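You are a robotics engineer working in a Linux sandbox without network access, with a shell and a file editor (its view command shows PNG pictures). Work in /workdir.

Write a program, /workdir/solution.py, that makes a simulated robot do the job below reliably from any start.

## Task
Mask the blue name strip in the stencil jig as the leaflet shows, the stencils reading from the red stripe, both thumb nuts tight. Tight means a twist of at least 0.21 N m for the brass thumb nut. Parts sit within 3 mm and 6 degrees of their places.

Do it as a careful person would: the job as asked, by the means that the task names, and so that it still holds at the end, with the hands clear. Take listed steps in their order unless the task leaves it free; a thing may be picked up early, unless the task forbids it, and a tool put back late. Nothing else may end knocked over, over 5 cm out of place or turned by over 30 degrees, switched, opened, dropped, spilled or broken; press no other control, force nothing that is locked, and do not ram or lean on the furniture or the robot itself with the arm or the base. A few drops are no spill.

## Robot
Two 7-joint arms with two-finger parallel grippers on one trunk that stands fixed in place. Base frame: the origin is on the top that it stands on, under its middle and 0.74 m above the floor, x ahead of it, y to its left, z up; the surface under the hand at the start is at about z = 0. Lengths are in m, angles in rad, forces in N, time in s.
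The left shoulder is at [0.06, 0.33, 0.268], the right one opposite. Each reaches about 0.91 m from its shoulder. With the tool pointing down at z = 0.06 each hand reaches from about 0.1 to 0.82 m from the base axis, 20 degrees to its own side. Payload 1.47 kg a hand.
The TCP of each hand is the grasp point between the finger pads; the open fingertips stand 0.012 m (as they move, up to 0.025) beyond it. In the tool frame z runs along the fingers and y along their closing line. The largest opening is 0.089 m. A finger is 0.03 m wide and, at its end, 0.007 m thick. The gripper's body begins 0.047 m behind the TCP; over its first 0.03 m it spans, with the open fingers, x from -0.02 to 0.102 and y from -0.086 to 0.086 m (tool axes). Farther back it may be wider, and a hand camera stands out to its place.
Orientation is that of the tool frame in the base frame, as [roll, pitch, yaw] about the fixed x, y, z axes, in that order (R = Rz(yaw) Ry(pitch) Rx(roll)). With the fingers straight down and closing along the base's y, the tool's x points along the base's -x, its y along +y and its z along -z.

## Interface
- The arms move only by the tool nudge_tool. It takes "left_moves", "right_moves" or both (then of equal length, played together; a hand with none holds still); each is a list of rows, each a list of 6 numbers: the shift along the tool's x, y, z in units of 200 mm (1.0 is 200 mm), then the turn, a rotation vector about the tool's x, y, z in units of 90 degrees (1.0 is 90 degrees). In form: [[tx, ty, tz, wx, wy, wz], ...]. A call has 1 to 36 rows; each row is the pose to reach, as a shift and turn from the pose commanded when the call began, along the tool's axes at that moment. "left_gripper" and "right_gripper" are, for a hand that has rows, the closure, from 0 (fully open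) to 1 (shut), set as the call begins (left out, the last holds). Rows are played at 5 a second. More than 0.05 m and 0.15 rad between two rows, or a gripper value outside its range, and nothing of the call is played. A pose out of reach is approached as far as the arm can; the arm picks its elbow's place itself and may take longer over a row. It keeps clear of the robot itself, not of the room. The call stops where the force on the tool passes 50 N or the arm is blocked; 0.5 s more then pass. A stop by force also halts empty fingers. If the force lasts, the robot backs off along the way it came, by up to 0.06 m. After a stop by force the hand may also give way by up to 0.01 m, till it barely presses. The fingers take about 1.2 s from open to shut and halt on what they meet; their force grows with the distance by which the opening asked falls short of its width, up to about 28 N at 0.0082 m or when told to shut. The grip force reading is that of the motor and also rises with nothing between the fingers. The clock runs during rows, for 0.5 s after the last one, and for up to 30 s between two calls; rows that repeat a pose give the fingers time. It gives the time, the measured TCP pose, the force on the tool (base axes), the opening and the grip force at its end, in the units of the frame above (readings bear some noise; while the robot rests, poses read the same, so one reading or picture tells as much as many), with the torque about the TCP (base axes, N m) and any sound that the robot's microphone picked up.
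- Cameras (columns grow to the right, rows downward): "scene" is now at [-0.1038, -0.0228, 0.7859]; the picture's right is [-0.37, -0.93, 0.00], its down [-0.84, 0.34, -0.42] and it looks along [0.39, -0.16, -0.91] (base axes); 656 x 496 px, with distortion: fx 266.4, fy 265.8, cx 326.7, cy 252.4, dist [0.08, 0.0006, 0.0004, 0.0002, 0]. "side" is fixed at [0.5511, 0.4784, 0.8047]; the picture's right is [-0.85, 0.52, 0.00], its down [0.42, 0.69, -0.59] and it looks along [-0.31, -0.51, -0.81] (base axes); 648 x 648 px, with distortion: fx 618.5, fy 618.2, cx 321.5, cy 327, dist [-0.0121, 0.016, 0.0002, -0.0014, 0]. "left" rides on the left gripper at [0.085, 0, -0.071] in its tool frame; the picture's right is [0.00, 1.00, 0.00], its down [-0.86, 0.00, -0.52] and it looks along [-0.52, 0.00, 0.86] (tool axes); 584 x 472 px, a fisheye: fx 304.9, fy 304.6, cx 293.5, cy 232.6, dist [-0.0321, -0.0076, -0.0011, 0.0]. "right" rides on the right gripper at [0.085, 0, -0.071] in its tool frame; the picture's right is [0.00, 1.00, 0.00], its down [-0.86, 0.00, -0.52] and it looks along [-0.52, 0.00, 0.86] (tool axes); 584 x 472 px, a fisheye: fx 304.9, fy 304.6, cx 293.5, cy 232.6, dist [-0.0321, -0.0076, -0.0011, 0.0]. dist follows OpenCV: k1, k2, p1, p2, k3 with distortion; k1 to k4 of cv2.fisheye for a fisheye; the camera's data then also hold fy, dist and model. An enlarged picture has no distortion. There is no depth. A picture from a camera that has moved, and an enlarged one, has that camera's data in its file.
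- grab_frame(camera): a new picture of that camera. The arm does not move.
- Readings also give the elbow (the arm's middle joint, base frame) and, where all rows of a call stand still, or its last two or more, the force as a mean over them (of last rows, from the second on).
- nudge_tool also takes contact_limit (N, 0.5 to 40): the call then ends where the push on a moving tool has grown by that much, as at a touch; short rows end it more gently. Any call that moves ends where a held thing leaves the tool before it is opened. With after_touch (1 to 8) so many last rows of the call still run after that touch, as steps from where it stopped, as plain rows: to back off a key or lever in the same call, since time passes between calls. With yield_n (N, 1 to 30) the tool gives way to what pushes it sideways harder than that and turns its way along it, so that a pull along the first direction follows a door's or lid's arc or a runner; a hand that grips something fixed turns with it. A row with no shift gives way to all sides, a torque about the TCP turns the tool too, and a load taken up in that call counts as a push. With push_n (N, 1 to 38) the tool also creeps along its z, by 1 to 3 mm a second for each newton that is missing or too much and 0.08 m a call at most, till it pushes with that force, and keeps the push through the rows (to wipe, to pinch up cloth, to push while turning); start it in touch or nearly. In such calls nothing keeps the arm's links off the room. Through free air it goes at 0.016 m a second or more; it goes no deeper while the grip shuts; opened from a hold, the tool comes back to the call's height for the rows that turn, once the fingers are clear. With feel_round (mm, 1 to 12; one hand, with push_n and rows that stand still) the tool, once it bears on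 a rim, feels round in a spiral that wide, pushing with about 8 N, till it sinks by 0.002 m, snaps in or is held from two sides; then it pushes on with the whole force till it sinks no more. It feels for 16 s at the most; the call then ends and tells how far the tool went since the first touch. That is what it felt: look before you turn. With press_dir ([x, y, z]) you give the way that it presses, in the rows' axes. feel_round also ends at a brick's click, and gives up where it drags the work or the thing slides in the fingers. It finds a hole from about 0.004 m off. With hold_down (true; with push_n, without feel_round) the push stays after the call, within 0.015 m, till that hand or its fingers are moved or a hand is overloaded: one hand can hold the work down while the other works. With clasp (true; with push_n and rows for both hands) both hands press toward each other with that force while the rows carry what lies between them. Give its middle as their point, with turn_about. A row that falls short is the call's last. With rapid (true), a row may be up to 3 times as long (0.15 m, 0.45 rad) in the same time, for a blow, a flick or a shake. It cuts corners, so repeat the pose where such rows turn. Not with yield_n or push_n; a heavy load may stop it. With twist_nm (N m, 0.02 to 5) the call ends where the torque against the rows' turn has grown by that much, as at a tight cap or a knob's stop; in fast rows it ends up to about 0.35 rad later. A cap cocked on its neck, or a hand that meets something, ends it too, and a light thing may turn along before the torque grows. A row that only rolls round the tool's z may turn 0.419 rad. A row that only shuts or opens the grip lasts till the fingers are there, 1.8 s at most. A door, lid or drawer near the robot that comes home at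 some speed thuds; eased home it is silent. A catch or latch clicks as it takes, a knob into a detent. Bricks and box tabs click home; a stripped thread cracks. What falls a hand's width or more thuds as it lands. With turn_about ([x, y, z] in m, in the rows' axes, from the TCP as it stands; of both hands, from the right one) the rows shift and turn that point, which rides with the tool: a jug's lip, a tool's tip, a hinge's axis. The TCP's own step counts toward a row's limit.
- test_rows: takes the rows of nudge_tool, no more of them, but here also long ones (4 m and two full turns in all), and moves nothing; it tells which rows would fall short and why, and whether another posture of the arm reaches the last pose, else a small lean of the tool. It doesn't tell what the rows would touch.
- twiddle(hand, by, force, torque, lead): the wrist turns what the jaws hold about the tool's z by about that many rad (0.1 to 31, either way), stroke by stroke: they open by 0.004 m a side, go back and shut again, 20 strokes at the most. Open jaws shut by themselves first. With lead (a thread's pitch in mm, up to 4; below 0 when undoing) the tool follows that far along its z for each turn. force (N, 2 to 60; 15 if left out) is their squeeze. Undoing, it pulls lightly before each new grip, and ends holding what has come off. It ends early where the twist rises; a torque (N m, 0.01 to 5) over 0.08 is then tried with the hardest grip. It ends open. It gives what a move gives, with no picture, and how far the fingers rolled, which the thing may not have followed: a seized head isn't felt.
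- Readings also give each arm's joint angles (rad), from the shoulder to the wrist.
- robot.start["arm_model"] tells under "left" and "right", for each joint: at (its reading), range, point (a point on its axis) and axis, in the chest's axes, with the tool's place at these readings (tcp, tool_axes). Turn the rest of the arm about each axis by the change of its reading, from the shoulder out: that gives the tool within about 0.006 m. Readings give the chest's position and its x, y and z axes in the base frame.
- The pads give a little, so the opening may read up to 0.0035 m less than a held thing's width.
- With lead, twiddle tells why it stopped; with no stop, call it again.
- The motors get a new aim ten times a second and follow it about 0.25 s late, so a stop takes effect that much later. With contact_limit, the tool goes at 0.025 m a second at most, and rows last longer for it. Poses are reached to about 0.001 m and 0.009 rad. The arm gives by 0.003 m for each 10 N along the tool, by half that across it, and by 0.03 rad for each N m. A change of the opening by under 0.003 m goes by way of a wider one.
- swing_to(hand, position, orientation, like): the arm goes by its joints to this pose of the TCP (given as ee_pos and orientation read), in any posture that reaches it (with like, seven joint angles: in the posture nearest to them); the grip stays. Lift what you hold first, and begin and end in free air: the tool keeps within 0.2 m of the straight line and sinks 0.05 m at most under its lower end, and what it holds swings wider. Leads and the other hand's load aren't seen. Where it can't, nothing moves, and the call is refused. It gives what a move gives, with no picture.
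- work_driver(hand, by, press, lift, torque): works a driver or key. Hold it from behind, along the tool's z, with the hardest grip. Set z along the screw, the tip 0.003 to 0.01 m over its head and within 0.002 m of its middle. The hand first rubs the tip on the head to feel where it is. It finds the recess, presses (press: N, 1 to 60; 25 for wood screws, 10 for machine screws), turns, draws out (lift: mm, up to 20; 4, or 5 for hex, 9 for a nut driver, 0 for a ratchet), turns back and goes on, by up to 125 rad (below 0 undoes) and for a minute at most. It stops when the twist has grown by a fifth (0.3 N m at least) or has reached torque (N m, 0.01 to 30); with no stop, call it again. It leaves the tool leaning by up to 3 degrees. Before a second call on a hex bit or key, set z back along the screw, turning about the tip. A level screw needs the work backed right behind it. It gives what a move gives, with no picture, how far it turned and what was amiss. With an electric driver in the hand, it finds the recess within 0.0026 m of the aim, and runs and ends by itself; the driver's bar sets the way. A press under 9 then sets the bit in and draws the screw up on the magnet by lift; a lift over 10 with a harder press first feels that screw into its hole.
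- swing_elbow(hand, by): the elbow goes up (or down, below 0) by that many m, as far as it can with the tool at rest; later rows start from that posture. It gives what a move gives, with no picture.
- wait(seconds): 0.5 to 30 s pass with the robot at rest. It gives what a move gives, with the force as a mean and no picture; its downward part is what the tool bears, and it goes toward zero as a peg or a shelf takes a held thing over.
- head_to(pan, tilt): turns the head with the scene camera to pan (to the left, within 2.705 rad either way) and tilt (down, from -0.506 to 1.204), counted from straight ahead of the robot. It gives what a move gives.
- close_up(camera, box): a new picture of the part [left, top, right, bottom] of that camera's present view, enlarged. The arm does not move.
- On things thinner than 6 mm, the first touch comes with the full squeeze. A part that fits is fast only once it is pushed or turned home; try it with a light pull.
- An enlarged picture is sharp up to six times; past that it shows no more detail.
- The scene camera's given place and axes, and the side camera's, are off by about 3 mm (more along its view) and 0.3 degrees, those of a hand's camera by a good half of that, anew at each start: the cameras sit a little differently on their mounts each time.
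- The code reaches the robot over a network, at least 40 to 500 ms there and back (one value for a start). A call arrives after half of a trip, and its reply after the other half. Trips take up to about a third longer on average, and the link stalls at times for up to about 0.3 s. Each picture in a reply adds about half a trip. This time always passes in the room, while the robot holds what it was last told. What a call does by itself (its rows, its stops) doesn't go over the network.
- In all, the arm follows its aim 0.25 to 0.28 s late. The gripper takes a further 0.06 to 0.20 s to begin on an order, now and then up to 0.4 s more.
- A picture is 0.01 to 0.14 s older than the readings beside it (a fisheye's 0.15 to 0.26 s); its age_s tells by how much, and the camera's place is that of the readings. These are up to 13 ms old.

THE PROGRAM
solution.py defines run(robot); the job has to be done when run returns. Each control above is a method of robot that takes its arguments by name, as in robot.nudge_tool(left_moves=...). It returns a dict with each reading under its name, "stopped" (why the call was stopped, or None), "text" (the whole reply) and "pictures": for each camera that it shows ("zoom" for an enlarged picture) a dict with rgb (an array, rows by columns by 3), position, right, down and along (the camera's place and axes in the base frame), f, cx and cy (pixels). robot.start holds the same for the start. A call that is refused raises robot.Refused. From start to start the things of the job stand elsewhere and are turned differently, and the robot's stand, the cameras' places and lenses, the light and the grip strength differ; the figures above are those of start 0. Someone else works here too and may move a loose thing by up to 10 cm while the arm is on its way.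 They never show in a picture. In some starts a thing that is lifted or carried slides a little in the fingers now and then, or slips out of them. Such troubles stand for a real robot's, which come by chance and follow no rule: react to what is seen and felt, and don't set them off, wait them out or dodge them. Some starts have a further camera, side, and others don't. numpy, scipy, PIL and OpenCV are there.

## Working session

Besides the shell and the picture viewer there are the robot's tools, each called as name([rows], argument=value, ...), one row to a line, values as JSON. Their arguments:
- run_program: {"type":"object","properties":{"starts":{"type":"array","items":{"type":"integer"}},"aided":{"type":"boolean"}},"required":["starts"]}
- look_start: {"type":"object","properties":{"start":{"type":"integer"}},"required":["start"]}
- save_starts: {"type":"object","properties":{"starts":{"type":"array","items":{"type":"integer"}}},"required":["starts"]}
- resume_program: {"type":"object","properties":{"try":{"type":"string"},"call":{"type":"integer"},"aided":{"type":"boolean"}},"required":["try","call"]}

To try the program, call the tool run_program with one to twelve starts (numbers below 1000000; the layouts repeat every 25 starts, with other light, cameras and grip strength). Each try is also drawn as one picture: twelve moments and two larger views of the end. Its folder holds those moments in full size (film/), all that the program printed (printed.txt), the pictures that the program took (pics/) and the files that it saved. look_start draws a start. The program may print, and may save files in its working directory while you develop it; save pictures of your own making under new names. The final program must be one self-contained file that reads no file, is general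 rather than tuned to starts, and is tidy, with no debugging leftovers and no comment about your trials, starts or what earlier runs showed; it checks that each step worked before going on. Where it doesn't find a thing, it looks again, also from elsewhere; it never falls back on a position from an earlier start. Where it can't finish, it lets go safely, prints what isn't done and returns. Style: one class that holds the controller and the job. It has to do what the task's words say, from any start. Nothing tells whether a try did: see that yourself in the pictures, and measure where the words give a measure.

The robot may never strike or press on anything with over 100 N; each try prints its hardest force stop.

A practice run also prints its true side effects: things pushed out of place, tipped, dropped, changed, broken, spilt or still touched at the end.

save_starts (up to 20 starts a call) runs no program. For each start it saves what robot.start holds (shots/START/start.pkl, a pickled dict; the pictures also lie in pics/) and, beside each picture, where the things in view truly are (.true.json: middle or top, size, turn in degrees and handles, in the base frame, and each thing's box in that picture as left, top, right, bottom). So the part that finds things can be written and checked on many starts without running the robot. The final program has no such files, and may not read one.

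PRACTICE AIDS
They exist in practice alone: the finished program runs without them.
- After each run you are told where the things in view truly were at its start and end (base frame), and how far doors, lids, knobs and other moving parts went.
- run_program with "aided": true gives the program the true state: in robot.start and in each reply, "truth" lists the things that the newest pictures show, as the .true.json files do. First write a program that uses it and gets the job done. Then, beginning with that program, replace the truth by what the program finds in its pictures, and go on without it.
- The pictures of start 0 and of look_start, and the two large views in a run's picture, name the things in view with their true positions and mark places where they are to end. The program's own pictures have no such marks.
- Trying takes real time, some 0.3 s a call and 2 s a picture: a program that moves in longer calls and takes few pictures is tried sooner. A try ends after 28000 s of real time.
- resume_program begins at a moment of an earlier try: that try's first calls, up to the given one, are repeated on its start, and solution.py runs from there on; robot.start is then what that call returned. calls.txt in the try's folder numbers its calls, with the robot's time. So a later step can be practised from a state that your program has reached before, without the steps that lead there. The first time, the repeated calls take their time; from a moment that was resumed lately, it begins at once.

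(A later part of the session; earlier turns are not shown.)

```bash
cd /workdir && cat src/f_find.py src/g_plan.py
```

```text
    # ------------------------------------------------------------------ finding things

    def chart(self, view, kind, middle, reach, cell):
        """A level map round a place that tells, from 0 to 1, how far each cell stands out in a kind's colour.

        The frame has no colour of its own: its map tells how smooth the picture is.
        """
        line = np.arange(-reach, reach, cell)
        points = middle + np.dstack([*np.meshgrid(line, line), np.zeros((len(line), len(line)))])
        seen, colours = self.in_sight(view, points), self.colours(view, self.project(view, points))
        eye = self.eye(view)[:3, 3]
        if self.jig is not None:
            centre, (x, y, z), lean = ROOM[2]
            leaflet = self.solids([(self.rectangle(-x, x, -y, y), -z, z)])
            seen &= ~self.blocked(leaflet, self.jig @ self.pose(centre, (lean, 0, 0)), points, eye)
            seen &= (np.abs(self.apply(np.linalg.inv(self.jig), points)[..., :2] - (0, -0.05)) < (0.68, 0.42)).all(2)
        if kind == "frame":
            steps = cv2.morphologyEx(np.log(colours + 10), cv2.MORPH_GRADIENT, np.ones((3, 3), np.uint8))
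            values = np.where(seen, np.exp(-steps.max(2) / 0.2), 0.6)
        else:
            cue = self.cue(kind, colours)
            cue[~seen] = np.median(cue[seen]) if seen.any() else 0
            cue = cv2.morphologyEx(cue, cv2.MORPH_TOPHAT, np.ones((int(0.031 / cell) * 2 + 1,) * 2, np.uint8))
            values = np.clip(1.25 * cue - 0.25, 0, 1) * seen
        return {"points": points, "cell": cell, "eye": eye, "values": values.astype(np.float32)}

    def shadow(self, chart, kind, pose):
        """The cells of a chart that a thing covers, as the chart's camera sees it."""
        mask, corner, eye = np.zeros(chart["values"].shape, np.uint8), chart["points"][0, 0], chart["eye"]
        for body in self.models[kind]["bodies"]:
            sight = self.apply(pose, body) - eye
            cells = (eye + sight * (corner[2] - eye[2]) / np.minimum(sight[:, 2:], -0.01) - corner) / chart["cell"]
            cv2.fillConvexPoly(mask, cv2.convexHull((16 * cells[:, :2]).astype(np.int32)), 1, shift=4)
        return mask

    def stamp(self, chart, kind, pose):
        """Weights that set the cells under a thing against those just round it."""
        covered = self.shadow(chart, kind, pose)
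        inside = cv2.erode(covered, cv2.getStructuringElement(cv2.MORPH_CROSS, (3, 3)))
        border = cv2.dilate(covered, cv2.getStructuringElement(cv2.MORPH_ELLIPSE, (7, 7))) - covered
        if kind == "frame":
            inside, border = cv2.erode(inside, np.ones((3, 3), np.uint8)), covered - inside
        return (inside / max(inside.sum(), 1) - border / max(border.sum(), 1)).astype(np.float32)

    def search(self, chart, kind, poses):
        """Slides a thing over a chart in each of these poses; gives (score, pose) for each one's best place."""
        found = []
        for pose in poses:
            stamp = self.stamp(chart, kind, pose)
            x, y, width, height = cv2.boundingRect((stamp != 0).astype(np.uint8))
            scores = cv2.matchTemplate(chart["values"], stamp[y:y + height, x:x + width], cv2.TM_CCORR)
            _, score, _, (column, row) = cv2.minMaxLoc(scores)
            found.append((score, self.pose(chart["cell"] * np.array([column - x, row - y, 0])) @ pose))
        return sorted(found, key=lambda match: -match[0])

    def find_stripe(self, views):
        """The jig's rough pose from its red stripe, which faces the robot, and the score of that match."""
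        middle = np.array([0.35, -0.2, 0.021])
        charts = [self.chart(view, "stripe", middle, 0.7, 0.003) for view in views]
        chart = {**charts[0], "values": np.max([chart["values"] for chart in charts], 0)}
        score, jig = self.search(chart, "stripe", [self.pose(middle * (1, 1, 0), (0, 0, -yaw))
                                                   for yaw in np.arange(90) * np.pi / 90])[0]
        return jig, score

    def adjust(self, views):
        """Fits the jig's place, and how the hand cameras sit on their mounts, to views of the empty jig."""
        first = self.jig
        spread = (0.01, 0.01, 1e-5, 1e-5, 1e-5, 0.03) + (0.0015, 0.0015, 0.003, 0.002, 0.002, 0.002) * 2
        stages = [("stripe", radius) for radius in (0.01, 0.01, 0.005, 0.003, 0.002)]
        for name, radius in stages + [("jig", radius) for radius in (0.002, 0.0015, 0.001, 0.001, 0.0005, 0.0005)]:
            found = [self.edge_offsets(view, self.models[name], self.jig, radius, name == "stripe") for view in views]
            lever = np.vstack([np.hstack([self.leverage(self.jig, *edges[:2])] + [
                -self.leverage(self.eye(view), *edges[:2]) * (view["camera"] == hand) for hand in HANDS])
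                for view, edges in zip(views, found)])
            strayed = np.concatenate([self.between(first, self.jig)]
                                     + [self.between(np.eye(4), self.mount[hand]) for hand in HANDS])
            edges = [np.concatenate(column) for column in zip(*found)]
            steps = self.solve(lever, edges, radius, spread, strayed).reshape(3, 2, 3)
            self.jig = self.jig @ self.pose(*steps[0])
            self.mount = {hand: self.mount[hand] @ self.pose(*step) for hand, step in zip(HANDS, steps[1:])}

    def corners(self, kind, pose, margin=0.0):
        return self.apply(pose, np.array(list(itertools.product((-1, 1), repeat=3))) * np.add(HALF[kind], margin))

    def floor(self, points):
        """The height of what lies under some points: the table, the board or the jig."""
        local = self.apply(np.linalg.inv(self.jig), points)
        return np.max([(np.abs(local[..., :2] - middle[:2]) < half[:2]).all(-1) * (middle[2] + half[2])
                       for middle, half, _ in (ROOM[1], ROOM[7])], 0)

    def read_glyph(self, view, part):
        """Names a stencil by its cut-out, and turns its frame so that the glyph stands upright in it."""
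        readings = []
        for name, yaw in itertools.product(GLYPHS, (0, np.pi)):
            glyph, pose = self.models[name + " glyph"], part["pose"] @ self.pose(turn=(0, 0, yaw))
            pose = self.refine(view, glyph, pose, (0.0003,) * 3 + (0.01,) * 3, fine=(0.001,))
            readings.append((self.agreement(view, glyph, pose), name, pose))
        merit, name, pose = max(readings, key=lambda reading: reading[0])
        rival = max(other for other, other_name, _ in readings if other_name != name)
        if merit < max(0.55, rival + 0.12):
            return part
        pose = self.refine(view, self.models[name], pose, LOOSE, fine=(0.001, 0.0005, 0.0005))
        return {**part, "name": name, "pose": pose}

    def afloat(self, kind, pose):
        """How far a part in this pose would hover over what lies under it."""
        points = self.apply(pose, np.vstack(self.models[kind]["bodies"]))
        return (points[:, 2] - self.floor(points if kind != "nut" else pose[:3, 3])).min()

    def recognise(self, view, kinds, place, reach, guesses=()):
        """The part of one of these kinds that best explains a view round a place, or None."""
        long = kinds[0] not in SMALL
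        charts = {kind: self.chart(view, kind, place, reach, 0.003 if long else 0.0012) for kind in kinds}
        yaws = np.linspace(0, np.pi, 45 if long else 18, endpoint=False)
        matches = [(*self.search(charts[kind], kind, [self.pose(place, (0, 0, yaw)) @ self.pose(turn=(*tilt, 0))
                                                      for yaw in yaws])[0], kind)
                   for kind in kinds for tilt in ATTITUDES[kind]]
        matches = sorted(matches, key=lambda match: -match[0])
        starts = [(pose, kind) for score, pose, kind in matches[:10] if score > max(0.2, matches[0][0] - 0.2)]
        parts = []
        for pose, kind in starts + [(pose, kinds[0]) for pose in guesses]:
            pose = self.refine(view, self.models[kind], pose, LOOSE, *RADII[kind])
            edges = self.agreement(view, self.models[kind], pose)
            area = np.vdot(self.stamp(charts[kind], kind, pose), charts[kind]["values"])
            gap, sight = self.afloat(kind, pose), pose[:3, 3] - self.eye(view)[:3, 3]
            if kind == "nut" and abs(gap) < 0.08 * np.linalg.norm(sight):
                # A nut's rim is too soft to tell its distance by; what it lies on tells that.
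                pose, gap = self.pose(-gap * sight / sight[2]) @ pose, 0
            merit = edges + 0.7 * area - 10 * min(abs(gap), 0.01) - 0.04 * min(1.0, 2 * np.arccos(pose[2, 2] * 0.9999))
            parts.append({"kind": kind, "name": None if kind == "stencil" else kind, "pose": pose, "edges": edges,
                          "area": area, "merit": merit})
        part = max(parts, key=lambda part: part["merit"], default=None)
        if part is None or part["edges"] < 0.55 or part["area"] < 0.15:
            return None
        return self.read_glyph(view, part) if part["kind"] == "stencil" else part

    def inspect(self, hand, part):
        """Takes a close look at a part from where the hand is, and notes what it shows; false if it isn't there."""
        kind, pose = part["kind"], part["pose"]
        view = self.zoom(hand, self.corners(kind, pose, 0.018))
        found = self.recognise(view, (kind,), pose[:3, 3], HALF[kind][0] + 0.045, [pose])
        part.update(found or {})
        return found is not None

    def scan(self, hand, known):
        """Adds to the known parts those that a hand's camera shows; returns the spots that it can't make out."""
        view = self.photo(hand)
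        middle = np.array([*self.eye(view)[:2, 3], 0.018])
        for kind in {"strip", "frame"} - {part["kind"] for part in known}:
            part = self.recognise(view, (kind,), middle, 0.5)
            if part is not None and self.inspect(hand, part):
                known.append(part)
        chart = self.chart(view, "nut", middle, 0.45, 0.003)
        on_jig = self.floor(chart["points"]) > BOARD_TOP
        yellow = np.where(on_jig, self.chart(view, "stencil", middle, 0.45, 0.003)["values"], chart["values"])
        doubtful = []
        for _ in range(14):
            for part in known:
                if part["kind"] in SMALL:
                    yellow[cv2.dilate(self.shadow(chart, part["kind"], part["pose"]), np.ones((5, 5))) > 0] = 0
            _, peak, _, (column, row) = cv2.minMaxLoc(cv2.GaussianBlur(yellow, (0, 0), 3))
            if peak < 0.16:
                break
            cv2.circle(yellow, (column, row), 8, 0, -1)
            spot = chart["points"][row, column]
            height = self.floor(spot) + 0.012 + 0.012 * on_jig[row, column]
            spot = chart["eye"] + (spot - chart["eye"]) * (chart["eye"][2] - height) / (chart["eye"][2] - spot[2])
            close = self.zoom(hand, self.corners("nut", self.pose(spot), (0.04, 0.04, 0)))
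            part = self.recognise(close, SMALL, spot, 0.07)
            if part is None:
                doubtful.append(spot)
            elif all(np.linalg.norm(part["pose"][:3, 3] - other["pose"][:3, 3]) > 0.02
                     for other in known if other["kind"] in SMALL):
                known.append(part)
        return doubtful

    def survey(self, likely=()):
        """Finds the loose parts anew, looking from as many places as that takes."""
        known, doubtful = list(self.seated), []
        places = [(spot, 0.4) for spot in likely] + [(self.apply(self.jig, (x, y, 0)), 0.5) for x, y in LOOKOUTS]
        for _ in range(len(places) + 4):
            doubtful = [spot for spot in doubtful
                        if all(np.linalg.norm(spot - part["pose"][:3, 3]) > 0.04 for part in known)]
            missing = Counter(step[0] for step in STEPS) - Counter(part["kind"] for part in known)
            if not missing or not places + doubtful:
                break
            hand = self.look_at(*(places.pop(0) if places else (doubtful.pop(0), 0.22)))
            doubtful += self.scan(hand, known) if hand else []
        self.loose = known[len(self.seated):]

    def find_jig(self):
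        """Finds the jig roughly, in the first pictures or else by looking round with the arms out of the way."""
        views = [self.view(camera, picture) for camera, picture in self.robot.start["pictures"].items()]
        for pan in (-0.4, 0.4, -1.0, None):
            jig, score = self.find_stripe(views)
            hand = self.look_at(self.raised(jig, 0.09)[:3, 3], 0.38) if score > 0.25 else None
            if hand is not None:
                jig, score = self.find_stripe([self.photo(hand)])
                if score > 0.65:
                    self.jig = jig
                    return True
            if pan is not None:
                for hand in HANDS:
                    self.make_way(hand)
                self.state = self.robot.head_to(pan=pan, tilt=1.1)
                views = [self.photo("scene")]
        return False

    def calibrate(self):
        """Measures the jig and the hand cameras by looking at the jig from three sides with each hand."""
        views, heading = [], np.arctan2(self.jig[1, 1], self.jig[0, 1])
        middle = self.apply(self.jig, (0, 0, 0.02))
        outline = self.apply(self.jig, self.models["jig"]["bodies"][1] * (1.05, 1.2, 1))
        for hand in sorted(HANDS, key=lambda hand: -self.tool(hand)[0, 3]):
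            for yaws in ((0, 0.3, -0.3), (1.57, -1.57, 1.2, -1.2), (3.14, 2.8, -2.8, 2.5, -2.5, 2.1, -2.1)):
                if any(self.look_at(middle, distance, [hand], heading + np.array(yaws)) for distance in (0.32, 0.24)):
                    views.append(self.zoom(hand, outline))
        if len(views) < 2:
            return False
        self.adjust(views)
        return np.median([self.agreement(view, self.models["jig"], self.jig) for view in views]) > 0.55

    # ------------------------------------------------------------------ choosing a grip

    def grip(self, across, toward, tips, half_width):
        """A grip in the part's frame: the closing line, the fingers' direction and the fingertips' place."""
        axes = np.c_[np.cross(across, toward), across, toward]
        return {"tool": self.pose(tips - self.fingertip(2 * half_width) * toward, axes), "width": 2 * half_width}

    def square_grips(self, kind):
        """Grips from straight above a part, with which it can be put into the jig, the deepest first."""
        half = HALF[kind]
        depths = {"strip": (0.008, 0.006), "stencil": (0.0095, 0.007), "frame": (0.0095, 0.0075, 0.0055),
                  "nut": (0.011, 0.008)}[kind]
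        # A long part is taken off its middle, so that the hand's camera sees one of its ends.
        offset = {"strip": 0.02, "frame": 0.03}.get(kind, 0)
        options = [(0, depth, 0.5 * rank) for rank, depth in enumerate(depths)]
        if kind == "stencil":
            options += [(0.3, 0.007, 1.0), (-0.3, 0.007, 1.0)]
        grips = []
        for slant, depth, cost in options:
            for yaw in np.arange(12) * np.pi / 6 if kind == "nut" else (0, np.pi):
                ahead = np.array([np.cos(yaw), np.sin(yaw), 0])
                grip = self.grip(np.cross(ahead, (0, 0, 1)), np.sin(slant) * ahead - (0, 0, np.cos(slant)),
                                 offset * ahead + (0, 0, half[2] - depth), half[1])
                grips.append({**grip, "cost": cost})
        return grips

    def slanted_grips(self, part):
        """Grips across any level axis of a part, from above or aslant, with which it can be moved or turned."""
        half, down = HALF[part["kind"]], -part["pose"][2, :3]
        axes = [(np.eye(3)[i], half[i]) for i in range(3) if half[i] < 0.041]
        if part["kind"] == "nut" and abs(down[2]) < 0.8:
            axes = [(np.cross(down, (0, 0, 1)) / np.hypot(*down[:2]), half[0])]
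        elif part["kind"] == "nut":
            axes = [(np.array([np.cos(yaw), np.sin(yaw), 0]), half[0]) for yaw in np.arange(4) * np.pi / 4]
        elif part["kind"] == "stencil":
            axes = axes[:2]
        grips = []
        for axis, half_width in axes:
            if abs(axis @ down) > 0.65:
                continue
            toward = down - axis * (axis @ down)
            toward /= np.linalg.norm(toward)
            # Across its narrow way only the plate of a stencil can be gripped.
            middle = np.array([0, 0, 0.005 if part["kind"] == "stencil" and axis[0] else 0])
            for slant, side, (rank, depth) in itertools.product(
                    (0, 0.3, -0.3, 0.6, -0.6, 0.9, -0.9), (1, -1), enumerate((0.004, 0.0, -0.004))):
                way = Rotation.from_rotvec(slant * axis).apply(toward)
                grip = self.grip(side * axis, way, middle + depth * way, half_width)
                grips.append({**grip, "cost": abs(slant) + 0.5 * rank + 0.6 * axis[0] * (part["kind"] == "stencil")})
        return grips

    def takeable(self, part, grips):
        """Those grips with which a hand gets round the part where it lies, each with hand, opening and posture."""
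        boxes, result = self.obstacles([part]), []
        retreat = RETREAT[part["kind"]]
        for width in {grip["width"] for grip in grips}:
            left = [grip for grip in grips if grip["width"] == width]
            for penalty, opening in ((0, min(width + 0.018, OPENING)), (0.6, min(width + 0.008, OPENING))):
                balls = np.vstack([self.gripper_balls(opening), self.gripper_balls(width)])
                tools = np.array([part["pose"] @ grip["tool"] for grip in left]).reshape(-1, 4, 4)
                fits = self.tool_gaps(tools, balls, boxes) > 0.001 if left else np.zeros(0, bool)
                for hand in HANDS if fits.any() else ():
                    joints, cost = self.free_postures(hand, tools[fits], balls, boxes)
                    above, reached = self.converge(hand, tools[fits] @ self.pose((0, 0, -retreat)), joints)
                    for share in (0.3, 0.65, 1):
                        reached &= self.clearance(hand, joints + share * (above - joints), balls, boxes, PARKED) > 0.001
                    cost = cost + penalty + self.effort(hand, above)
                    result += [{**grip, "hand": hand, "opening": opening, "above": q, "cost": grip["cost"] + c}
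                               for grip, q, c, good in zip(itertools.compress(left, fits), above, cost, reached)
                               if good and np.isfinite(c)]
                left = list(itertools.compress(left, ~fits))
        return sorted(result, key=lambda grip: grip["cost"])

    def best_set_down(self, part, options):
        """Of some (grip, pose of the part, extra cost) the cheapest that the grip's hand can reach, or None."""
        boxes, plans = self.obstacles([part]), []
        for hand, width in {(grip["hand"], grip["width"]) for grip, _, _ in options}:
            mine = [option for option in options if (option[0]["hand"], option[0]["width"]) == (hand, width)]
            tools = np.array([goal @ grip["tool"] for grip, goal, _ in mine])
            balls = self.gripper_balls(min(width + 0.01, OPENING))
            joints, cost = self.free_postures(hand, tools, balls, boxes)
            plans += [{**grip, "goal": goal, "there": q, "cost": grip["cost"] + extra + c}
                      for (grip, goal, extra), q, c in zip(mine, joints, cost) if np.isfinite(c)]
        return min(plans, key=lambda plan: plan["cost"], default=None)

    def plan_direct(self, part, seats):
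        """A grip with which one hand takes the part and puts it on one of its seats, or None."""
        if part["pose"][2, 2] < 0.8 or part["name"] is None:
            return None
        grips = self.takeable(part, self.square_grips(part["kind"]))
        return self.best_set_down(part, [(grip, seat, 0) for grip in grips[:16] for seat in seats])

    def free_spots(self, part, seats):
        """Open places on the board from which a hand can bring the part to its seat, the nearest first."""
        spots = [(x, y, BOARD_TOP) for x in np.linspace(-0.3, 0.3, 13) for y in (-0.12, -0.06, 0, 0.06, 0.11)]
        spots = self.apply(self.jig, spots)
        boxes = self.obstacles([part])
        room = self.gaps(spots[:, None], 0, (boxes[0][len(POLE) + 2:], boxes[1][len(POLE) + 2:]))
        spots, room = spots[room > 0.044], room[room > 0.044]
        grip, usable = self.square_grips(part["kind"])[0], np.zeros(len(spots), bool)
        balls = self.gripper_balls(grip["width"])
        for hand in HANDS if len(spots) else ():
            if self.free_postures(hand, [seat @ grip["tool"] for seat in seats], PALM, boxes)[1].min() < 3:
                tools = [self.pointing_down(spot + (0, 0, 0.05), yaw) for spot in spots for yaw in (1.57, -1.57)]
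                usable |= self.free_postures(hand, tools, balls, boxes)[1].reshape(-1, 2).min(1) < 0.8
        order = np.argsort(np.linalg.norm(spots - part["pose"][:3, 3], axis=1) - 8 * np.minimum(room, 0.08))
        return spots[order][usable[order]]

    def plan_detour(self, part, seats):
        """A grip with which the part is brought to an open place, and turned upright or toward that, or None."""
        up = part["pose"][2, :3]
        tilt = np.arccos(np.clip(up[2], -1, 1))
        hinge = np.cross(up, (0, 0, 1)) if tilt < 2.8 else np.array([0, 1.0, 0])
        hinge = hinge / (np.linalg.norm(hinge) + 1e-9)
        settles = {"stencil": 0.4, "nut": 0.6, "strip": 0.85, "frame": 0.85}[part["kind"]]
        leans = [0] if tilt < 0.6 else [0, settles / 2, settles] if tilt < 2 else [1.3, -1.3, 1.6, -1.6]
        grips = self.takeable(part, self.slanted_grips(part))
        spots = self.free_spots(part, seats)
        boxes, options = self.obstacles([part]), []
        for grip, lean in itertools.product(grips, leans):
            turned = self.pose(turn=lean * hinge)
            tool = turned @ grip["tool"]
            fingers = self.gripper_balls(grip["width"])
            drop = (self.apply(tool, fingers[:, :3])[:, 2] - fingers[:, 3]).min() - 0.002
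            height = np.abs(turned[2, :3]) @ HALF[part["kind"]]
            if tool[2, 2] < -0.5 and -drop < height + 0.006:
                cost = 1.5 * abs(lean) + 2 * (1 + tool[2, 2]) + 100 * max(0, -drop - height)
                options.append((grip["cost"] + cost, grip, self.raised(turned, max(height, -drop)), cost))
        options = sorted(options, key=lambda option: option[0])
        chosen = [option for hand in HANDS for option in [o for o in options if o[1]["hand"] == hand][:3]]
        for first in range(0, len(spots), 4):
            goals = [(grip, self.pose(spot, (0, 0, yaw)) @ turned, cost + 0.3 * abs(np.cos(yaw)))
                     for _, grip, turned, cost in chosen for spot in spots[first:first + 4]
                     for yaw in np.arange(8) * np.pi / 4]
            goals = [goal for goal in goals if self.tool_gaps(
                [self.raised(goal[1], 0.003)], self.part_balls(part["kind"], np.eye(4)), boxes)[0] > 0]
            plan = self.best_set_down(part, goals)
            if plan is not None:
                return plan
        return None

    def seats(self, kind, name, x):
        """The poses in which a part is rightly placed at x along the jig."""
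        turns = 4 if kind == "nut" else 2 if kind != "stencil" or name == "zero" else 1
        return [self.jig @ self.pose((x, 0, SEAT_Z[kind]), (0, 0, 2 * np.pi * i / turns)) for i in range(turns)]
```

```bash
cd /workdir && cat src/h_job.py tail_dbg.py x1.py; ls runs
```

```text
    # ------------------------------------------------------------------ handling a part

    def holding(self, hand):
        part = self.held[hand]
        return part is not None and abs(self.state[hand + "_grip_width"] - part["width"] + 0.001) < 0.004

    def measure_held(self, hand):
        """Fits the pose of the part in the fingers, where it may have slid; false if it can't be seen there."""
        part = self.held[hand]
        kind, model = part["kind"], self.models[part["name"] or part["kind"]]
        view = self.zoom(hand, self.corners(kind, self.tool(hand) @ part["in_hand"], 0.012))
        tool = view["given"] @ np.linalg.inv(self.pose(CAMERA_PLACE, CAMERA_AXES))
        fits = []
        for shift, turn in SLIDES:
            start = tool @ self.pose(shift, (0, turn, 0)) @ part["in_hand"]
            pose = self.refine(view, model, start, IN_FINGERS[kind], *RADII[kind], axes=tool[:3, :3])
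            fits.append((self.agreement(view, model, pose) - 0.03 * any((*shift, turn)), pose))
            if fits[0][0] > 0.8:
                break
        merit, pose = max(fits, key=lambda fit: fit[0])
        self.dbg("held", hand, merit, len(fits), view, model, pose, part["in_hand"], np.linalg.inv(tool) @ pose)
        if merit > 0.5:
            part["in_hand"] = np.linalg.inv(tool) @ pose
        return merit > 0.5

    def carry_to(self, hand, pose, stride=0.025, **options):
        """Moves the held part along a straight line to a pose."""
        return self.glide(hand, pose @ np.linalg.inv(self.held[hand]["in_hand"]), stride, **options)

    def take(self, part, plan):
        """From over a part: goes down, grips it and lifts it."""
        hand, tool = plan["hand"], part["pose"] @ plan["tool"]
        above = tool @ self.pose((0, 0, -0.08))
        self.set_opening(hand, plan["opening"])
        there = self.glide(hand, above) and self.glide(hand, tool @ self.pose((0, 0, -0.035)), 0.015)
        there = there and self.glide(hand, tool, 0.004, contact_limit=6)
        if not there and np.linalg.norm(self.tool(hand)[:3, 3] - tool[:3, 3]) > 0.004:
            self.glide(hand, above)
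            return False
        self.set_opening(hand, 0)
        self.held[hand] = {**part, "width": plan["width"], "in_hand": np.linalg.inv(self.tool(hand)) @ part["pose"]}
        if not self.holding(hand):
            self.set_opening(hand, plan["opening"])
            self.held[hand] = None
            self.glide(hand, above)
            return False
        self.held[hand]["in_hand"] = self.centred(self.held[hand], np.linalg.inv(plan["tool"]))
        self.loose = [other for other in self.loose if other is not part]
        self.glide(hand, self.raised(self.aim[hand], 0.012), 0.006)
        self.glide(hand, self.raised(above, 0.005), 0.02)
        return self.holding(hand)

    def centred(self, part, planned):
        """The pose in the hand once the fingers have squared the part up and drawn it to their middle."""
        slip = self.between(np.eye(4), part["in_hand"] @ np.linalg.inv(planned)) * (1, 0, 1, 0, 1, 0)
        return self.pose(slip[:3], slip[3:]) @ planned

    def bring(self, plan):
        """Carries the held part to over its goal and measures it there."""
        hand = plan["hand"]
        tool = self.raised(plan["goal"], 0.06) @ np.linalg.inv(self.held[hand]["in_hand"])
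        joints, reached = self.converge(hand, tool[None], plan["there"][None])
        return reached[0] and self.travel(hand, joints[0]) and self.holding(hand)

    def lower(self, hand, goal, force):
        """Lowers the held part till it touches; returns how high over the goal it then is."""
        self.carry_to(hand, self.raised(goal, 0.024), 0.012, contact_limit=force + 4)
        if not self.state["stopped"]:
            self.carry_to(hand, self.raised(goal, -0.005), 0.002, contact_limit=force)
        return (self.tool(hand) @ self.held[hand]["in_hand"])[2, 3] - goal[2, 3]

    def let_go(self, hand):
        """Opens the fingers and draws the hand back; the part counts as loose till it is seen in its seat."""
        part, self.held[hand] = self.held[hand], None
        part["pose"] = self.tool(hand) @ part["in_hand"]
        self.aim[hand] = self.tool(hand)
        self.set_opening(hand, min(part["width"] + 0.012, OPENING))
        self.glide(hand, self.aim[hand] @ self.pose((0, 0, -0.03)), 0.01)
        self.glide(hand, self.aim[hand] @ self.pose((0, 0, 0.03 - RETREAT[part["kind"]])), **{hand + "_gripper": 0.0})
        self.loose.append(part)
        return part

    def insert(self, hand, seat):
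        """Puts the held part into its seat, lifting it and trying again where it lands on something."""
        part = self.held[hand]
        for dither in DITHERS:
            goal = seat @ self.pose((*dither, 0))
            if not (self.carry_to(hand, self.raised(goal, 0.04)) and self.holding(hand) and self.measure_held(hand)):
                return False
            height = self.lower(hand, goal, 8)
            self.dbg("lowered", hand, height)
            if self.holding(hand) and height < 0.004:
                return True
        return False

    def screw_on(self, hand, seat):
        """Sets the held nut on its stud and turns it till it is tight."""
        nut = self.held[hand]
        for dither in DITHERS:
            goal = self.raised(seat, THREAD_LENGTH) @ self.pose((*dither, 0))
            if not (self.carry_to(hand, self.raised(goal, 0.03)) and self.holding(hand) and self.measure_held(hand)):
                return False
            height = self.lower(hand, goal, 5)
            self.dbg("lowered", hand, height)
            if not self.holding(hand) or height > 0.0018:
                continue
            top = self.tool(hand)[2, 3]
            for torque in (0.4, 0.4, 0.4, 0.4, 0.4):
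                self.state = self.robot.twiddle(hand=hand, by=31, lead=THREAD_PITCH_MM, torque=torque)
                self.dbg("twiddle", hand, top - self.tool(hand)[2, 3])
                if self.state["stopped"]:
                    return True
        return False

    def in_seat(self, part, seats):
        """Whether a part lies within its tolerance of one of its seats."""
        errors = [self.between(seat, part["pose"]) for seat in seats]
        self.dbg("seat", min(errors, key=lambda e: abs(e[5])))
        return any(np.hypot(*error[:2]) < 0.0025 and abs(error[2]) < 0.005 and np.linalg.norm(error[3:5]) < 0.08
                   and (part["kind"] == "nut" or abs(error[5]) < 0.08) for error in errors)

    # ------------------------------------------------------------------ the job

    def choose(self, kind, name, seats):
        """A loose part for a step and a plan for it: straight to the seat if that can be, else by a detour."""
        parts = ([part for part in self.loose if part["name"] == name]
                 or [part for part in self.loose if part["kind"] == kind and part["name"] is None])
        for planner in (self.plan_direct, self.plan_detour):
            plans = [(part, planner(part, seats)) for part in parts]
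            plans = [(part, {**plan, "direct": planner == self.plan_direct}) for part, plan in plans if plan]
            if plans:
                return min(plans, key=lambda choice: choice[1]["cost"] - 2 * choice[0]["merit"])
        return None, None

    def reach_over(self, kind, name, seats):
        """Brings a hand over a part for this step and has a close look at it; returns the part and the plan."""
        looked = None
        for _ in range(5):
            part, plan = self.choose(kind, name, seats)
            if plan is None:
                break
            hand = plan["hand"]
            self.dbg("plan", part, plan)
            if part is looked and np.abs(plan["above"] - self.joints(hand)).max() < 0.3:
                return part, plan
            if not (self.make_way(hand) and self.travel(hand, plan["above"]) and self.inspect(hand, part)):
                return part, None
            self.dbg("seen", part)
            looked = part
        return None, None

    def install(self, kind, name, x):
        """Does one step of the leaflet; false if that can't be done."""
        seats = self.seats(kind, name, x)
        for _ in range(8):
            part, plan = self.reach_over(kind, name, seats)
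            if plan is None or not self.take(part, plan):
                self.recover([] if part is None else [part["pose"][:3, 3]])
                continue
            hand = plan["hand"]
            if not self.bring(plan):
                self.recover([self.tool(hand)[:3, 3] * (1, 1, 0)])
                continue
            if not plan["direct"]:
                self.measure_held(hand)
                self.lower(hand, plan["goal"], 5)
            elif not (self.screw_on if kind == "nut" else self.insert)(hand, plan["goal"]):
                self.recover([self.tool(hand)[:3, 3] * (1, 1, 0)])
                continue
            part = self.let_go(hand)
            if not self.inspect(hand, part):
                self.recover([part["pose"][:3, 3]])
            elif part["name"] == name and self.in_seat(part, seats):
                self.loose = [other for other in self.loose if other is not part]
                self.seated.append(part)
                return True
        return False

    def recover(self, likely):
        """Puts down what a hand still holds, and looks for the parts again."""
        for hand in HANDS:
            if self.holding(hand):
                self.dbg("stuck holding")
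                raise RuntimeError
            self.held[hand] = None
        self.survey(likely)

    def run(self):
        if not (self.find_jig() and self.calibrate()):
            print("Not done: the jig wasn't found.")
            return
        self.survey()
        for step in STEPS:
            if not self.install(*step):
                print("Not done:", step)
                break
        for hand in HANDS:
            self.make_way(hand)

import pickle, traceback, copy
SNAP=("jig","mount","loose","seated","held","aim","state_","banned")
NAMES={'blue name strip':('strip','strip'),'black clamp frame':('frame','frame'),'brass thumb nut':('nut','nut')}
LOG=open('log.txt','w')
def log(*a):
    with np.printoptions(precision=1,suppress=True,linewidth=200): print(*a,file=LOG,flush=True)
class Rec:
    """Development only: logs calls and keeps the pictures."""
    def __init__(s,r): s.r=r; s.start=r.start; s.Refused=r.Refused; s.truth=r.start.get('truth') or []; s.pics=[]; s.n=0; s.t=0; s.ev=[]; s.snaps={}
    def __getattr__(s,n):
        def f(**k):
            J=s.job; s.snaps[s.n]=copy.deepcopy({a:getattr(J,a) for a in SNAP if hasattr(J,a)})
            s.n+=1
            try: x=getattr(s.r,n)(**k)
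            except s.Refused as e: log('  REFUSED',n,str(e)[:200]); raise
            s.t=x.get('time_s',s.t)
            if x.get('truth') is not None: s.truth=x['truth']
            if x.get('stopped'): log(f'  #{s.n} STOP',n,x['stopped'][:110])
            for key in x:
                if 'sound' in key or 'heard' in key: log(f'  #{s.n} SOUND',x[key])
            if n in('grab_frame','close_up'):
                for c,p in x['pictures'].items():
                    p=dict(p); p['rgb']=None
                    s.pics.append({'camera':k['camera'],'pic':p,'n':s.n,'truth':x.get('truth'),'w':s.job.state.get(k['camera']+'_grip_width'),'tool':s.job.tool(k['camera']) if k['camera'] in HANDS else None})
            return x
        return f
def nearest(R,pose,kind):
    c=[t for t in R.truth if NAMES.get(t['name'],(t['name'].split()[-1],))[0]==kind]
    if not c: return ''
    t=min(c,key=lambda t:np.linalg.norm(np.array(t['centre'])-pose[:3,3]))
    return f"err {np.round((pose[:3,3]-t['centre'])*1000,1)} {t['name'].split()[0]} tilt {np.degrees(np.arccos(np.clip(pose[2,2],-1,1))):.0f}/{t['tilt']}"
def dbg(J,what,*a):
    R=J.robot; head=f'#{R.n} t{R.t:.0f} {what}'
    if what=='held':
        hand,merit,n,view,model,pose,old,new=a; d=new@np.linalg.inv(old)
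        log(head,f'{merit:.2f} n{n}',(new[:3,3]-old[:3,3])*1000,J.between(np.eye(4),d)[3:]*1000,nearest(R,pose,model['kind']),'w',J.state[hand+'_grip_width'])
        R.ev.append((what,len(R.pics)-1,dict(J.held[hand]),pose))
    elif what=='plan': log(head,a[0]['name'],a[1]['hand'],'direct' if a[1]['direct'] else 'DETOUR',round(float(a[1]['cost']),2),a[0]['pose'][:3,3]*1000)
    elif what=='seen': log(head,a[0]['name'],f"{a[0]['edges']:.2f} {a[0]['area']:.2f}",nearest(R,a[0]['pose'],a[0]['kind'])); R.ev.append((what,len(R.pics)-1,dict(a[0]),a[0]['pose']))
    elif what in('lowered','twiddle'): log(head,round(a[1]*1000,1),np.array(J.state[a[0]+'_force']),np.array(J.state[a[0]+'_ft_torque'])*100)
    elif what=='seat': log(head,a[0]*1000)
    else: log(head,*a)
StencilJob.dbg=dbg
def traced(name,show):
    f=getattr(StencilJob,name)
    def g(J,*a,**k):
        r=f(J,*a,**k); s=show(J,r,*a)
        if s is not None: log(f'#{J.robot.n} t{J.robot.t:.0f} {name}',s)
        return r
    setattr(StencilJob,name,g)
traced('calibrate',lambda J,r:f"{r} {np.round(J.jig[:2,3]*1000,1)} {np.arctan2(J.jig[0,0],-J.jig[1,0])*1000:.1f} {[np.round(J.between(np.eye(4),J.mount[h])*1000,1) for h in HANDS]}")
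traced('survey',lambda J,r,*a:[(p['name'],round(float(p['edges']),2),round(float(p['area']),2)) for p in J.loose])
traced('scan',lambda J,r,h,k:f"{h} known {len(k)} doubtful {np.round(r,2).tolist()}")
traced('install',lambda J,r,*a:f'{a[1]} {r}')
def why(J,r,hand,target):
    if not r and not J.state['stopped']: return f"short {J.between(J.tool(hand),target)*1000} {J.state['text'][:260]!r}"
traced('arrived',why)
for n in('take','bring','travel','inspect','insert','screw_on'): traced(n,lambda J,r,*a:None if r else 'FAILED')
def resumed(robot,folder,call):
    D=pickle.load(open(f'/workdir/runs/{folder}/data.pkl','rb')); R=Rec(robot); R.start=D['start']; J=StencilJob(R); R.job=J; R.n=call
    J.state=robot.start if 'left_ee_pos' in robot.start else robot.wait(seconds=0.5)
    J.jig,J.mount=D['jig'],D['mount']; J.__dict__.update(D.get('snaps',{}).get(call,{})); J.aim={h:J.tool(h) for h in HANDS}
    return R,J
RESUME=None
def main(J): J.run()
def run(robot):
    if RESUME: R,J=resumed(robot,*RESUME)
    else: R=Rec(robot); J=StencilJob(R); R.job=J
    try: main(J)
    except Exception: print(traceback.format_exc()[-700:]); log(traceback.format_exc())
    finally:
        pickle.dump({'pics':R.pics,'ev':R.ev,'snaps':R.snaps,'jig':J.jig,'mount':J.mount,'start':{k:v for k,v in robot.start.items()}},open('data.pkl','wb'))
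        print('seated',len(J.seated),'t',round(R.t),'calls',R.n)
RESUME=('014_start0',211)
import re
def main(J):
    np.set_printoptions(precision=3,suppress=True,linewidth=170)
    h='right'; out=[]
    def test(poses):
        T=J.tool(h); units=np.repeat([0.2,np.pi/2],3)
        return J.robot.test_rows(right_moves=[(J.between(T,p)/units).tolist() for p in poses])['text']
    for name,c,dirs in (('other',np.array([0.06,0.33]),(-0.7,-1.4)),('pole',np.array([0,0.]),(0.0,-0.9,0.7)),('own',np.array([0.06,-0.33]),(0.3,1.0))):
        for d in dirs:
            u=np.array([np.cos(d),np.sin(d)])
            for yaw in np.arange(8)*np.pi/4:
                A=J.pointing_down((*(c+0.27*u),0.16),d+yaw); q,cost=J.free_postures(h,[A],J.gripper_balls(0.089),J.obstacles())
                if not np.isfinite(cost[0]) or not J.travel(h,q[0]): continue
                P=[J.pointing_down((*(c+r*u),0.04),d+yaw) for r in (0.27,0.23,*np.arange(0.2,0.065,-0.005))]
                t=test(P); m=re.search(r'\(row (\d+): ([^;]*); short by ([\d.]+)',t)
                if m: out.append((name,d,yaw,P[int(m[1])-1],m[2],float(m[3]),J.joints(h),J.joints('left')))
                else: out.append((name,d,yaw,None,t[:80],0,None,None))
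    pickle.dump(out,open('probe.pkl','wb')); print(len(out))
002_start1
004_start0
005_start0
006_start0
007_start0
008_start19
009_start19
010_start19
011_start0
011_start14
011_start19
011_start8
012_start13
012_start23
012_start4
012_start6
013_start0
013_start1
013_start10
013_start11
013_start2
013_start3
013_start5
013_start7
013_start8
013_start9
014_start0
014_start1
014_start19
014_start2
015_start0
016_start0
```

```bash
cd /workdir && cat runs/014_start19/log.txt | cut -c1-220 | head -150; ls runs/014_start19 | head -20
```

```text
#27 t46 calibrate True [ 372.4 -109.3] -0.6 [array([ 1.5,  0.4,  1.6, -0.2,  1.7,  1. ]), array([-1. ,  0.3,  1.8,  0.9, -1.5, -1. ])]
#41 t50 scan left known 8 doubtful [[0.3, -0.05, 0.02], [0.3, -0.12, 0.02], [0.3, -0.16, 0.02]]
#52 t71 scan right known 10 doubtful [[0.3, -0.07, 0.02], [0.3, -0.03, 0.02], [0.3, -0.11, 0.02], [0.3, -0.17, 0.02]]
#52 t71 survey [('strip', 0.8, 1.0), ('zero', 0.83, 0.89), ('zero', 0.86, 0.93), ('one', 0.86, 0.9), ('letter', 0.89, 0.88), ('arrow', 0.88, 0.91), ('star', 0.86, 0.93), ('nut', 0.88, 0.96), ('frame', 0.83, 0.64), ('nut'
#52 t71 plan strip left direct 0.68 [ 252.4 -108.6   21.2]
#59 t92 seen strip 0.91 1.00 err [ 0.2  0.9 -2.7] blue tilt 1/0
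#59 t92 plan strip left direct 0.11 [ 252.2 -109.1   16.3]
#69 t108 held 0.89 n1 [ 0.8 -0.6 -2.3] [-0.7 18.4  0. ] err [0.7 0.7 0.3] blue tilt 1/1 w 0.0441
  #71 STOP nudge_tool stopped in row 15 (left hand): the force on the tool changed by as much as was asked; the commanded pose now l
#71 t114 lowered 0.4 [-0.2  0.6 -0.6] [-5. -2.  3.]
#75 t118 seat [-0.  -0.2  6.7 -2.1 56.1  4. ]
#75 t118 plan strip left direct 0.16 [ 372.7 -109.4   37.2]
#78 t121 seen strip 0.87 0.59 err [ 0.1 -0.8 -0. ] blue tilt 0/0
#78 t121 plan strip left direct 0.13 [ 372.1 -109.8   31. ]
#88 t137 held 0.90 n1 [-0.6 -0.7  0.3] [-1.   4.7  2.5] err [0.1 0.1 0.1] blue tilt 0/0 w 0.0439
  #89 STOP nudge_tool stopped in row 2 (left hand): the held thing left the tool; the commanded pose is now the measured one
#89 t140 lowered 24.2 [-0.2  0.2  0.1] [ 0.  2. -3.]
#90 t141 insert FAILED
#103 t143 scan left known 7 doubtful [[0.19, 0.2, 0.01], [0.47, 0.11, 0.02], [0.05, -0.27, 0.01]]
#113 t157 scan left known 9 doubtful [[-0.03, -0.34, 0.01], [0.02, -0.29, 0.01], [0.05, -0.27, 0.01]]
#118 t175 scan right known 9 doubtful []
#128 t179 scan right known 10 doubtful [[-0.01, 0.33, 0.01], [0.06, 0.27, 0.01], [-0.02, -0.33, 0.01], [0.02, 0.29, 0.01]]
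#134 t188 scan right known 10 doubtful [[0.05, 0.27, 0.01]]
#137 t195 scan right known 10 doubtful []
#140 t200 scan right known 10 doubtful []
#146 t210 scan left known 10 doubtful []
#151 t223 scan right known 10 doubtful []
  REFUSED swing_to it found no way there; nothing moved
#154 t228 travel FAILED
  REFUSED swing_to it found no way there; nothing moved
#157 t232 travel FAILED
#159 t240 travel FAILED
#160 t242 travel FAILED
#161 t244 travel FAILED
#162 t245 travel FAILED
  REFUSED swing_to it found no way there; nothing moved
#166 t254 travel FAILED
  REFUSED swing_to it found no way there; nothing moved
#169 t258 travel FAILED
#169 t258 survey [('frame', 0.91, 0.59), ('strip', 0.89, 0.34), ('arrow', 0.91, 0.91), ('letter', 0.83, 0.94), ('nut', 0.6, 0.52), ('nut', 0.84, 0.94), ('nut', 0.82, 0.93), ('zero', 0.87, 0.93), ('star', 0.88, 0.93), ('o
#169 t258 plan strip right direct 1.01 [ 371.  -110.3   30.6]
#172 t262 seen strip 0.92 0.81 err [0.4 1.4 0.6] blue tilt 1/0
#172 t262 plan strip right direct 0.2 [ 372.4 -108.6   31.6]
#182 t276 held 0.90 n1 [-0.7 -0.   1.2] [ 0.5 -9.3  1.2] err [-0.1  1.   0.1] blue tilt 1/1 w 0.044
  #184 STOP nudge_tool stopped in row 15 (right hand): the force on the tool changed by as much as was asked; the commanded pose now 
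#184 t282 lowered -0.1 [-0.3  0.1  1.2] [-18.  -2.   6.]
#188 t286 seat [ 0.8 -0.7  1.4  3.4  2.5 -0.6]
#188 t286 install strip True
#188 t286 plan arrow right direct 0.39 [514.7 194.   20.8]
#191 t291 seen arrow 0.95 0.83 err [ 0.6 -0.2  0.2] arrow tilt 1/0
#191 t291 plan arrow right direct 0.16 [516.6 195.8  19.2]
#201 t307 held 0.88 n1 [-0.8  0.5  0.9] [ 1.7 -8.4  2.1] err [ 0.9  0.1 -0.4] arrow tilt 0/1 w 0.0531
  #203 STOP nudge_tool stopped in row 15 (right hand): the force on the tool changed by as much as was asked; the commanded pose now 
#203 t312 lowered -0.5 [-0.3 -0.2 -0.1] [-5.  2.  0.]
#207 t316 seat [ -0.2   0.7   0.3   1.  -15.4   2.4]
#207 t316 install arrow True
#207 t316 plan one right direct 0.71 [186.7 189.2  14.8]
#210 t320 seen one 0.96 0.95 err [ 0.4  0.8 -0.3] one tilt 11/11
#210 t320 plan one right direct 0.81 [186.4 190.8  14.7]
#220 t337 held 0.89 n1 [-0.   0.4  0.6] [-0.  -1.6  0.5] err [-0.1  0.1 -0.5] one tilt 0/1 w 0.0532
  #222 STOP nudge_tool stopped in row 15 (right hand): the force on the tool changed by as much as was asked; the commanded pose now 
#222 t343 lowered -0.4 [-0.9 -0.8  0.7] [0. 0. 2.]
#226 t347 seat [ 0.2  0.3 -0.  -1.3  7.   1.2]
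#226 t347 install one True
#226 t347 plan zero right direct 1.81 [278.1 276.6  17.6]
#229 t352 seen zero 0.94 0.87 err [ 0.5 -0.2 -0. ] zero tilt 11/11
#229 t352 plan zero right direct 1.55 [278.5 277.8  15. ]
#239 t368 held 0.91 n1 [-0.6  0.5  0.8] [-1.9 12.8  4. ] err [-0.6  0.2 -0.4] zero tilt 1/2 w 0.053
  #241 STOP nudge_tool stopped in row 15 (right hand): the force on the tool changed by as much as was asked; the commanded pose now 
#241 t374 lowered -0.0 [-0.3  0.4  1.3] [4. 0. 0.]
#245 t378 seat [  0.3  -0.4   0.    0.1 -25.    1.5]
#245 t378 install zero True
#252 t384 scan right known 8 doubtful []
#257 t392 scan right known 9 doubtful [[0.24, -0.27, 0.02]]
#263 t398 scan right known 10 doubtful [[-0.01, 0.34, 0.01], [0.05, 0.27, 0.01]]
#263 t398 survey [('zero', 0.89, 0.89), ('letter', 0.87, 0.89), ('star', 0.9, 0.9), ('nut', 0.82, 0.9), ('frame', 0.84, 0.64), ('nut', 0.84, 0.96)]
#263 t398 plan zero right direct 0.36 [484.8 114.2  21.4]
#266 t405 seen zero 0.96 0.91 err [1.  0.5 0.4] zero tilt 1/0
#266 t405 plan zero right direct 0.14 [486.  114.5  19.4]
#276 t420 held 0.88 n1 [-0.7  0.5  0.9] [-5.6 -3.6  1.5] err [ 1.2  0.2 -0.2] zero tilt 0/1 w 0.0531
  #278 STOP nudge_tool stopped in row 15 (right hand): the force on the tool changed by as much as was asked; the commanded pose now 
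#278 t426 lowered -0.1 [-0.4  0.2  1.2] [-2. -3.  0.]
#282 t431 seat [ 0.5 -0.9  0.  -0.6 12.   1.8]
#282 t431 install zero True
#282 t431 plan letter right direct 0.58 [470.3  32.3  20.7]
#285 t435 seen letter 0.96 0.90 err [-0.1  0.8  0.5] letter tilt 1/0
#285 t435 plan letter right direct 0.36 [469.9  32.8  19.5]
#295 t451 held 0.88 n1 [0.2 0.5 0.8] [-0.9 -2.3  2.4] err [ 1.4  0.4 -0.5] letter tilt 0/1 w 0.0532
  #297 STOP nudge_tool stopped in row 15 (right hand): the force on the tool changed by as much as was asked; the commanded pose now 
#297 t457 lowered -0.4 [0.8 0.3 0.1] [-3.  0. -3.]
#301 t461 seat [ -0.3   0.8   0.   -0.9 -11.9   3.1]
#301 t461 install letter True
#301 t461 plan star left direct 0.63 [416.3 249.9  14.5]
#307 t475 seen star 0.95 0.86 err [-0.2  0.7 -0.2] star tilt 11/11
#307 t475 plan star left direct 0.2 [414.8 250.7  14.8]
#317 t491 held 0.92 n1 [ 0.1 -0.5  2.5] [0.9 5.6 0.5] err [ 0.7  1.3 -0.5] star tilt 0/1 w 0.0534
  #319 STOP nudge_tool stopped in row 15 (left hand): the force on the tool changed by as much as was asked; the commanded pose now l
#319 t497 lowered -0.0 [-0.4  0.4  0.1] [ 3.  2. -2.]
#323 t502 seat [-0.3 -0.2  0.  -1.9 12.3  4.7]
#323 t502 install star True
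#323 t502 plan frame right direct 0.48 [ 391.9 -424.8   23. ]
#331 t518 seen frame 0.82 0.59 err [ 1.   0.5 -0.9] black tilt 0/0
#331 t518 plan frame right direct 0.12 [ 393.  -424.5   21.1]
#341 t533 held 0.81 n1 [ 0.2  0.4 -0.4] [ 6.6  3.4 -3.1] err [ 0.9  2.  -0.7] black tilt 0/0 w 0.0799
  #343 STOP nudge_tool stopped in row 15 (right hand): the force on the tool changed by as much as was asked; the commanded pose now 
#343 t539 lowered -0.3 [-0.8 -1.8  0.9] [-29.   4.  -6.]
#347 t543 seat [ -0.5  -0.1   0.8 -10.9  -8.9   2.3]
#347 t543 install frame True
#347 t543 plan nut right direct 0.17 [ 508.3 -202.4   17.9]
#350 t547 seen nut 0.88 0.96 err [ 1.1  0.6 -0.4] brass tilt 1/0
#350 t547 plan nut right direct 0.12 [ 509.1 -201.4   17.6]
#360 t561 held 0.81 n1 [ 0.8  0.4 -1.4] [20.3  8.8  0. ] err [1.5 2.  1. ] brass tilt 1/1 w 0.0288
  #362 STOP nudge_tool stopped in row 14 (right hand): the force on the tool changed by as much as was asked; the commanded pose now 
#362 t566 lowered 2.0 [-0.2  0.7  0.5] [2. 1. 0.]
#364 t567 held 0.86 n1 [0.4 0.  0.5] [-6.2 20.8  8.8] err [1.4 2.1 1.9] brass tilt 1/1 w 0.0288
  #366 STOP nudge_tool stopped in row 13 (right hand): the force on the tool changed by as much as was asked; the commanded pose now 
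#366 t572 lowered 4.1 [-0.6 -1.   1. ] [-3.  3. -1.]
#368 t573 held 0.83 n18 [-0.4  0.   0.4] [-4.6 -9.  -3.2] err [2.  1.4 1.1] brass tilt 1/0 w 0.0288
  #370 STOP nudge_tool stopped in row 13 (right hand): the force on the tool changed by as much as was asked; the commanded pose now 
#370 t578 lowered 1.3 [ 0.  -0.3  0.2] [-3. -2.  2.]
#371 t643 twiddle 4.3 [0.  1.2 0.1] [1. 2. 2.]
#372 t704 twiddle 7.7 [-0.2 -0.1  0.7] [ 0. -1.  1.]
#373 t775 twiddle 8.8 [ 0.5 -0.3  0.4] [-4. -3. -2.]
  #374 STOP twiddle the twist at the wrist rose to the torque asked for
#374 t824 twiddle 10.4 [0.  0.8 0.1] [0. 0. 1.]
#378 t828 seat [  -1.6    0.3   -2.5   -3.8   12.1 -424.9]
#378 t828 install nut True
#378 t828 plan nut left direct 0.65 [ 238.4 -270.3   17.5]
#388 t847 seen nut 0.77 0.95 err [ 0.2  0.9 -0.5] brass tilt 0/0
#388 t847 plan nut left direct 0.07 [ 238.2 -269.1   17.5]
  #395 STOP nudge_tool stopped in row 1 (left hand): the held thing left the tool; the commanded pose is now the measured one
#395 t860 take FAILED
#403 t873 scan right known 10 doubtful []
#403 t873 survey [('nut', 0.78, 0.89)]
#403 t873 plan nut left direct 1.24 [ 239.6 -269.6   17.9]
#410 t889 seen nut 0.90 0.95 err [-0.2  0.4 -0.4] brass tilt 0/0
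#410 t889 plan nut left direct 0.36 [ 238.8 -269.6   17.6]
#414 t896 seen nut 0.88 0.95 err [ 0.1  0.8 -0.4] brass tilt 1/0
#414 t896 plan nut left direct 0.11 [ 239.1 -269.2   17.6]
#424 t913 held 0.74 n18 [-1.8 -0.5  2.5] [ 14.7 -11.7  -1.3] err [-1.1  3.  -2.8] brass tilt 1/1 w 0.0287
  #426 STOP nudge_tool stopped in row 15 (left hand): the force on the tool changed by as much as was asked; the commanded pose now l
#426 t919 lowered 0.3 [-1.  -0.7  0.1] [-1.  1. -3.]
#427 t982 twiddle 0.0 [0.5 0.2 0.4] [ 0. -3. -2.]
#428 t1043 twiddle -2.1 [0.  0.9 0.9] [-1.  0.  2.]
#429 t1104 twiddle -2.9 [-0.7  0.   0.2] [1. 2. 0.]
#430 t1165 twiddle -4.2 [ 1.2  1.  -0.1] [ 1. -3. -2.]
  #431 STOP twiddle the grip shut on nothing
#431 t1183 twiddle -12.9 [ 0.1 -0.5  0.7] [ 3.  3. -3.]
#435 t1187 inspect FAILED
#439 t1190 scan left known 10 doubtful []
calls.txt
data.pkl
film
film.png
log.txt
pics
printed.txt
solution.py
```

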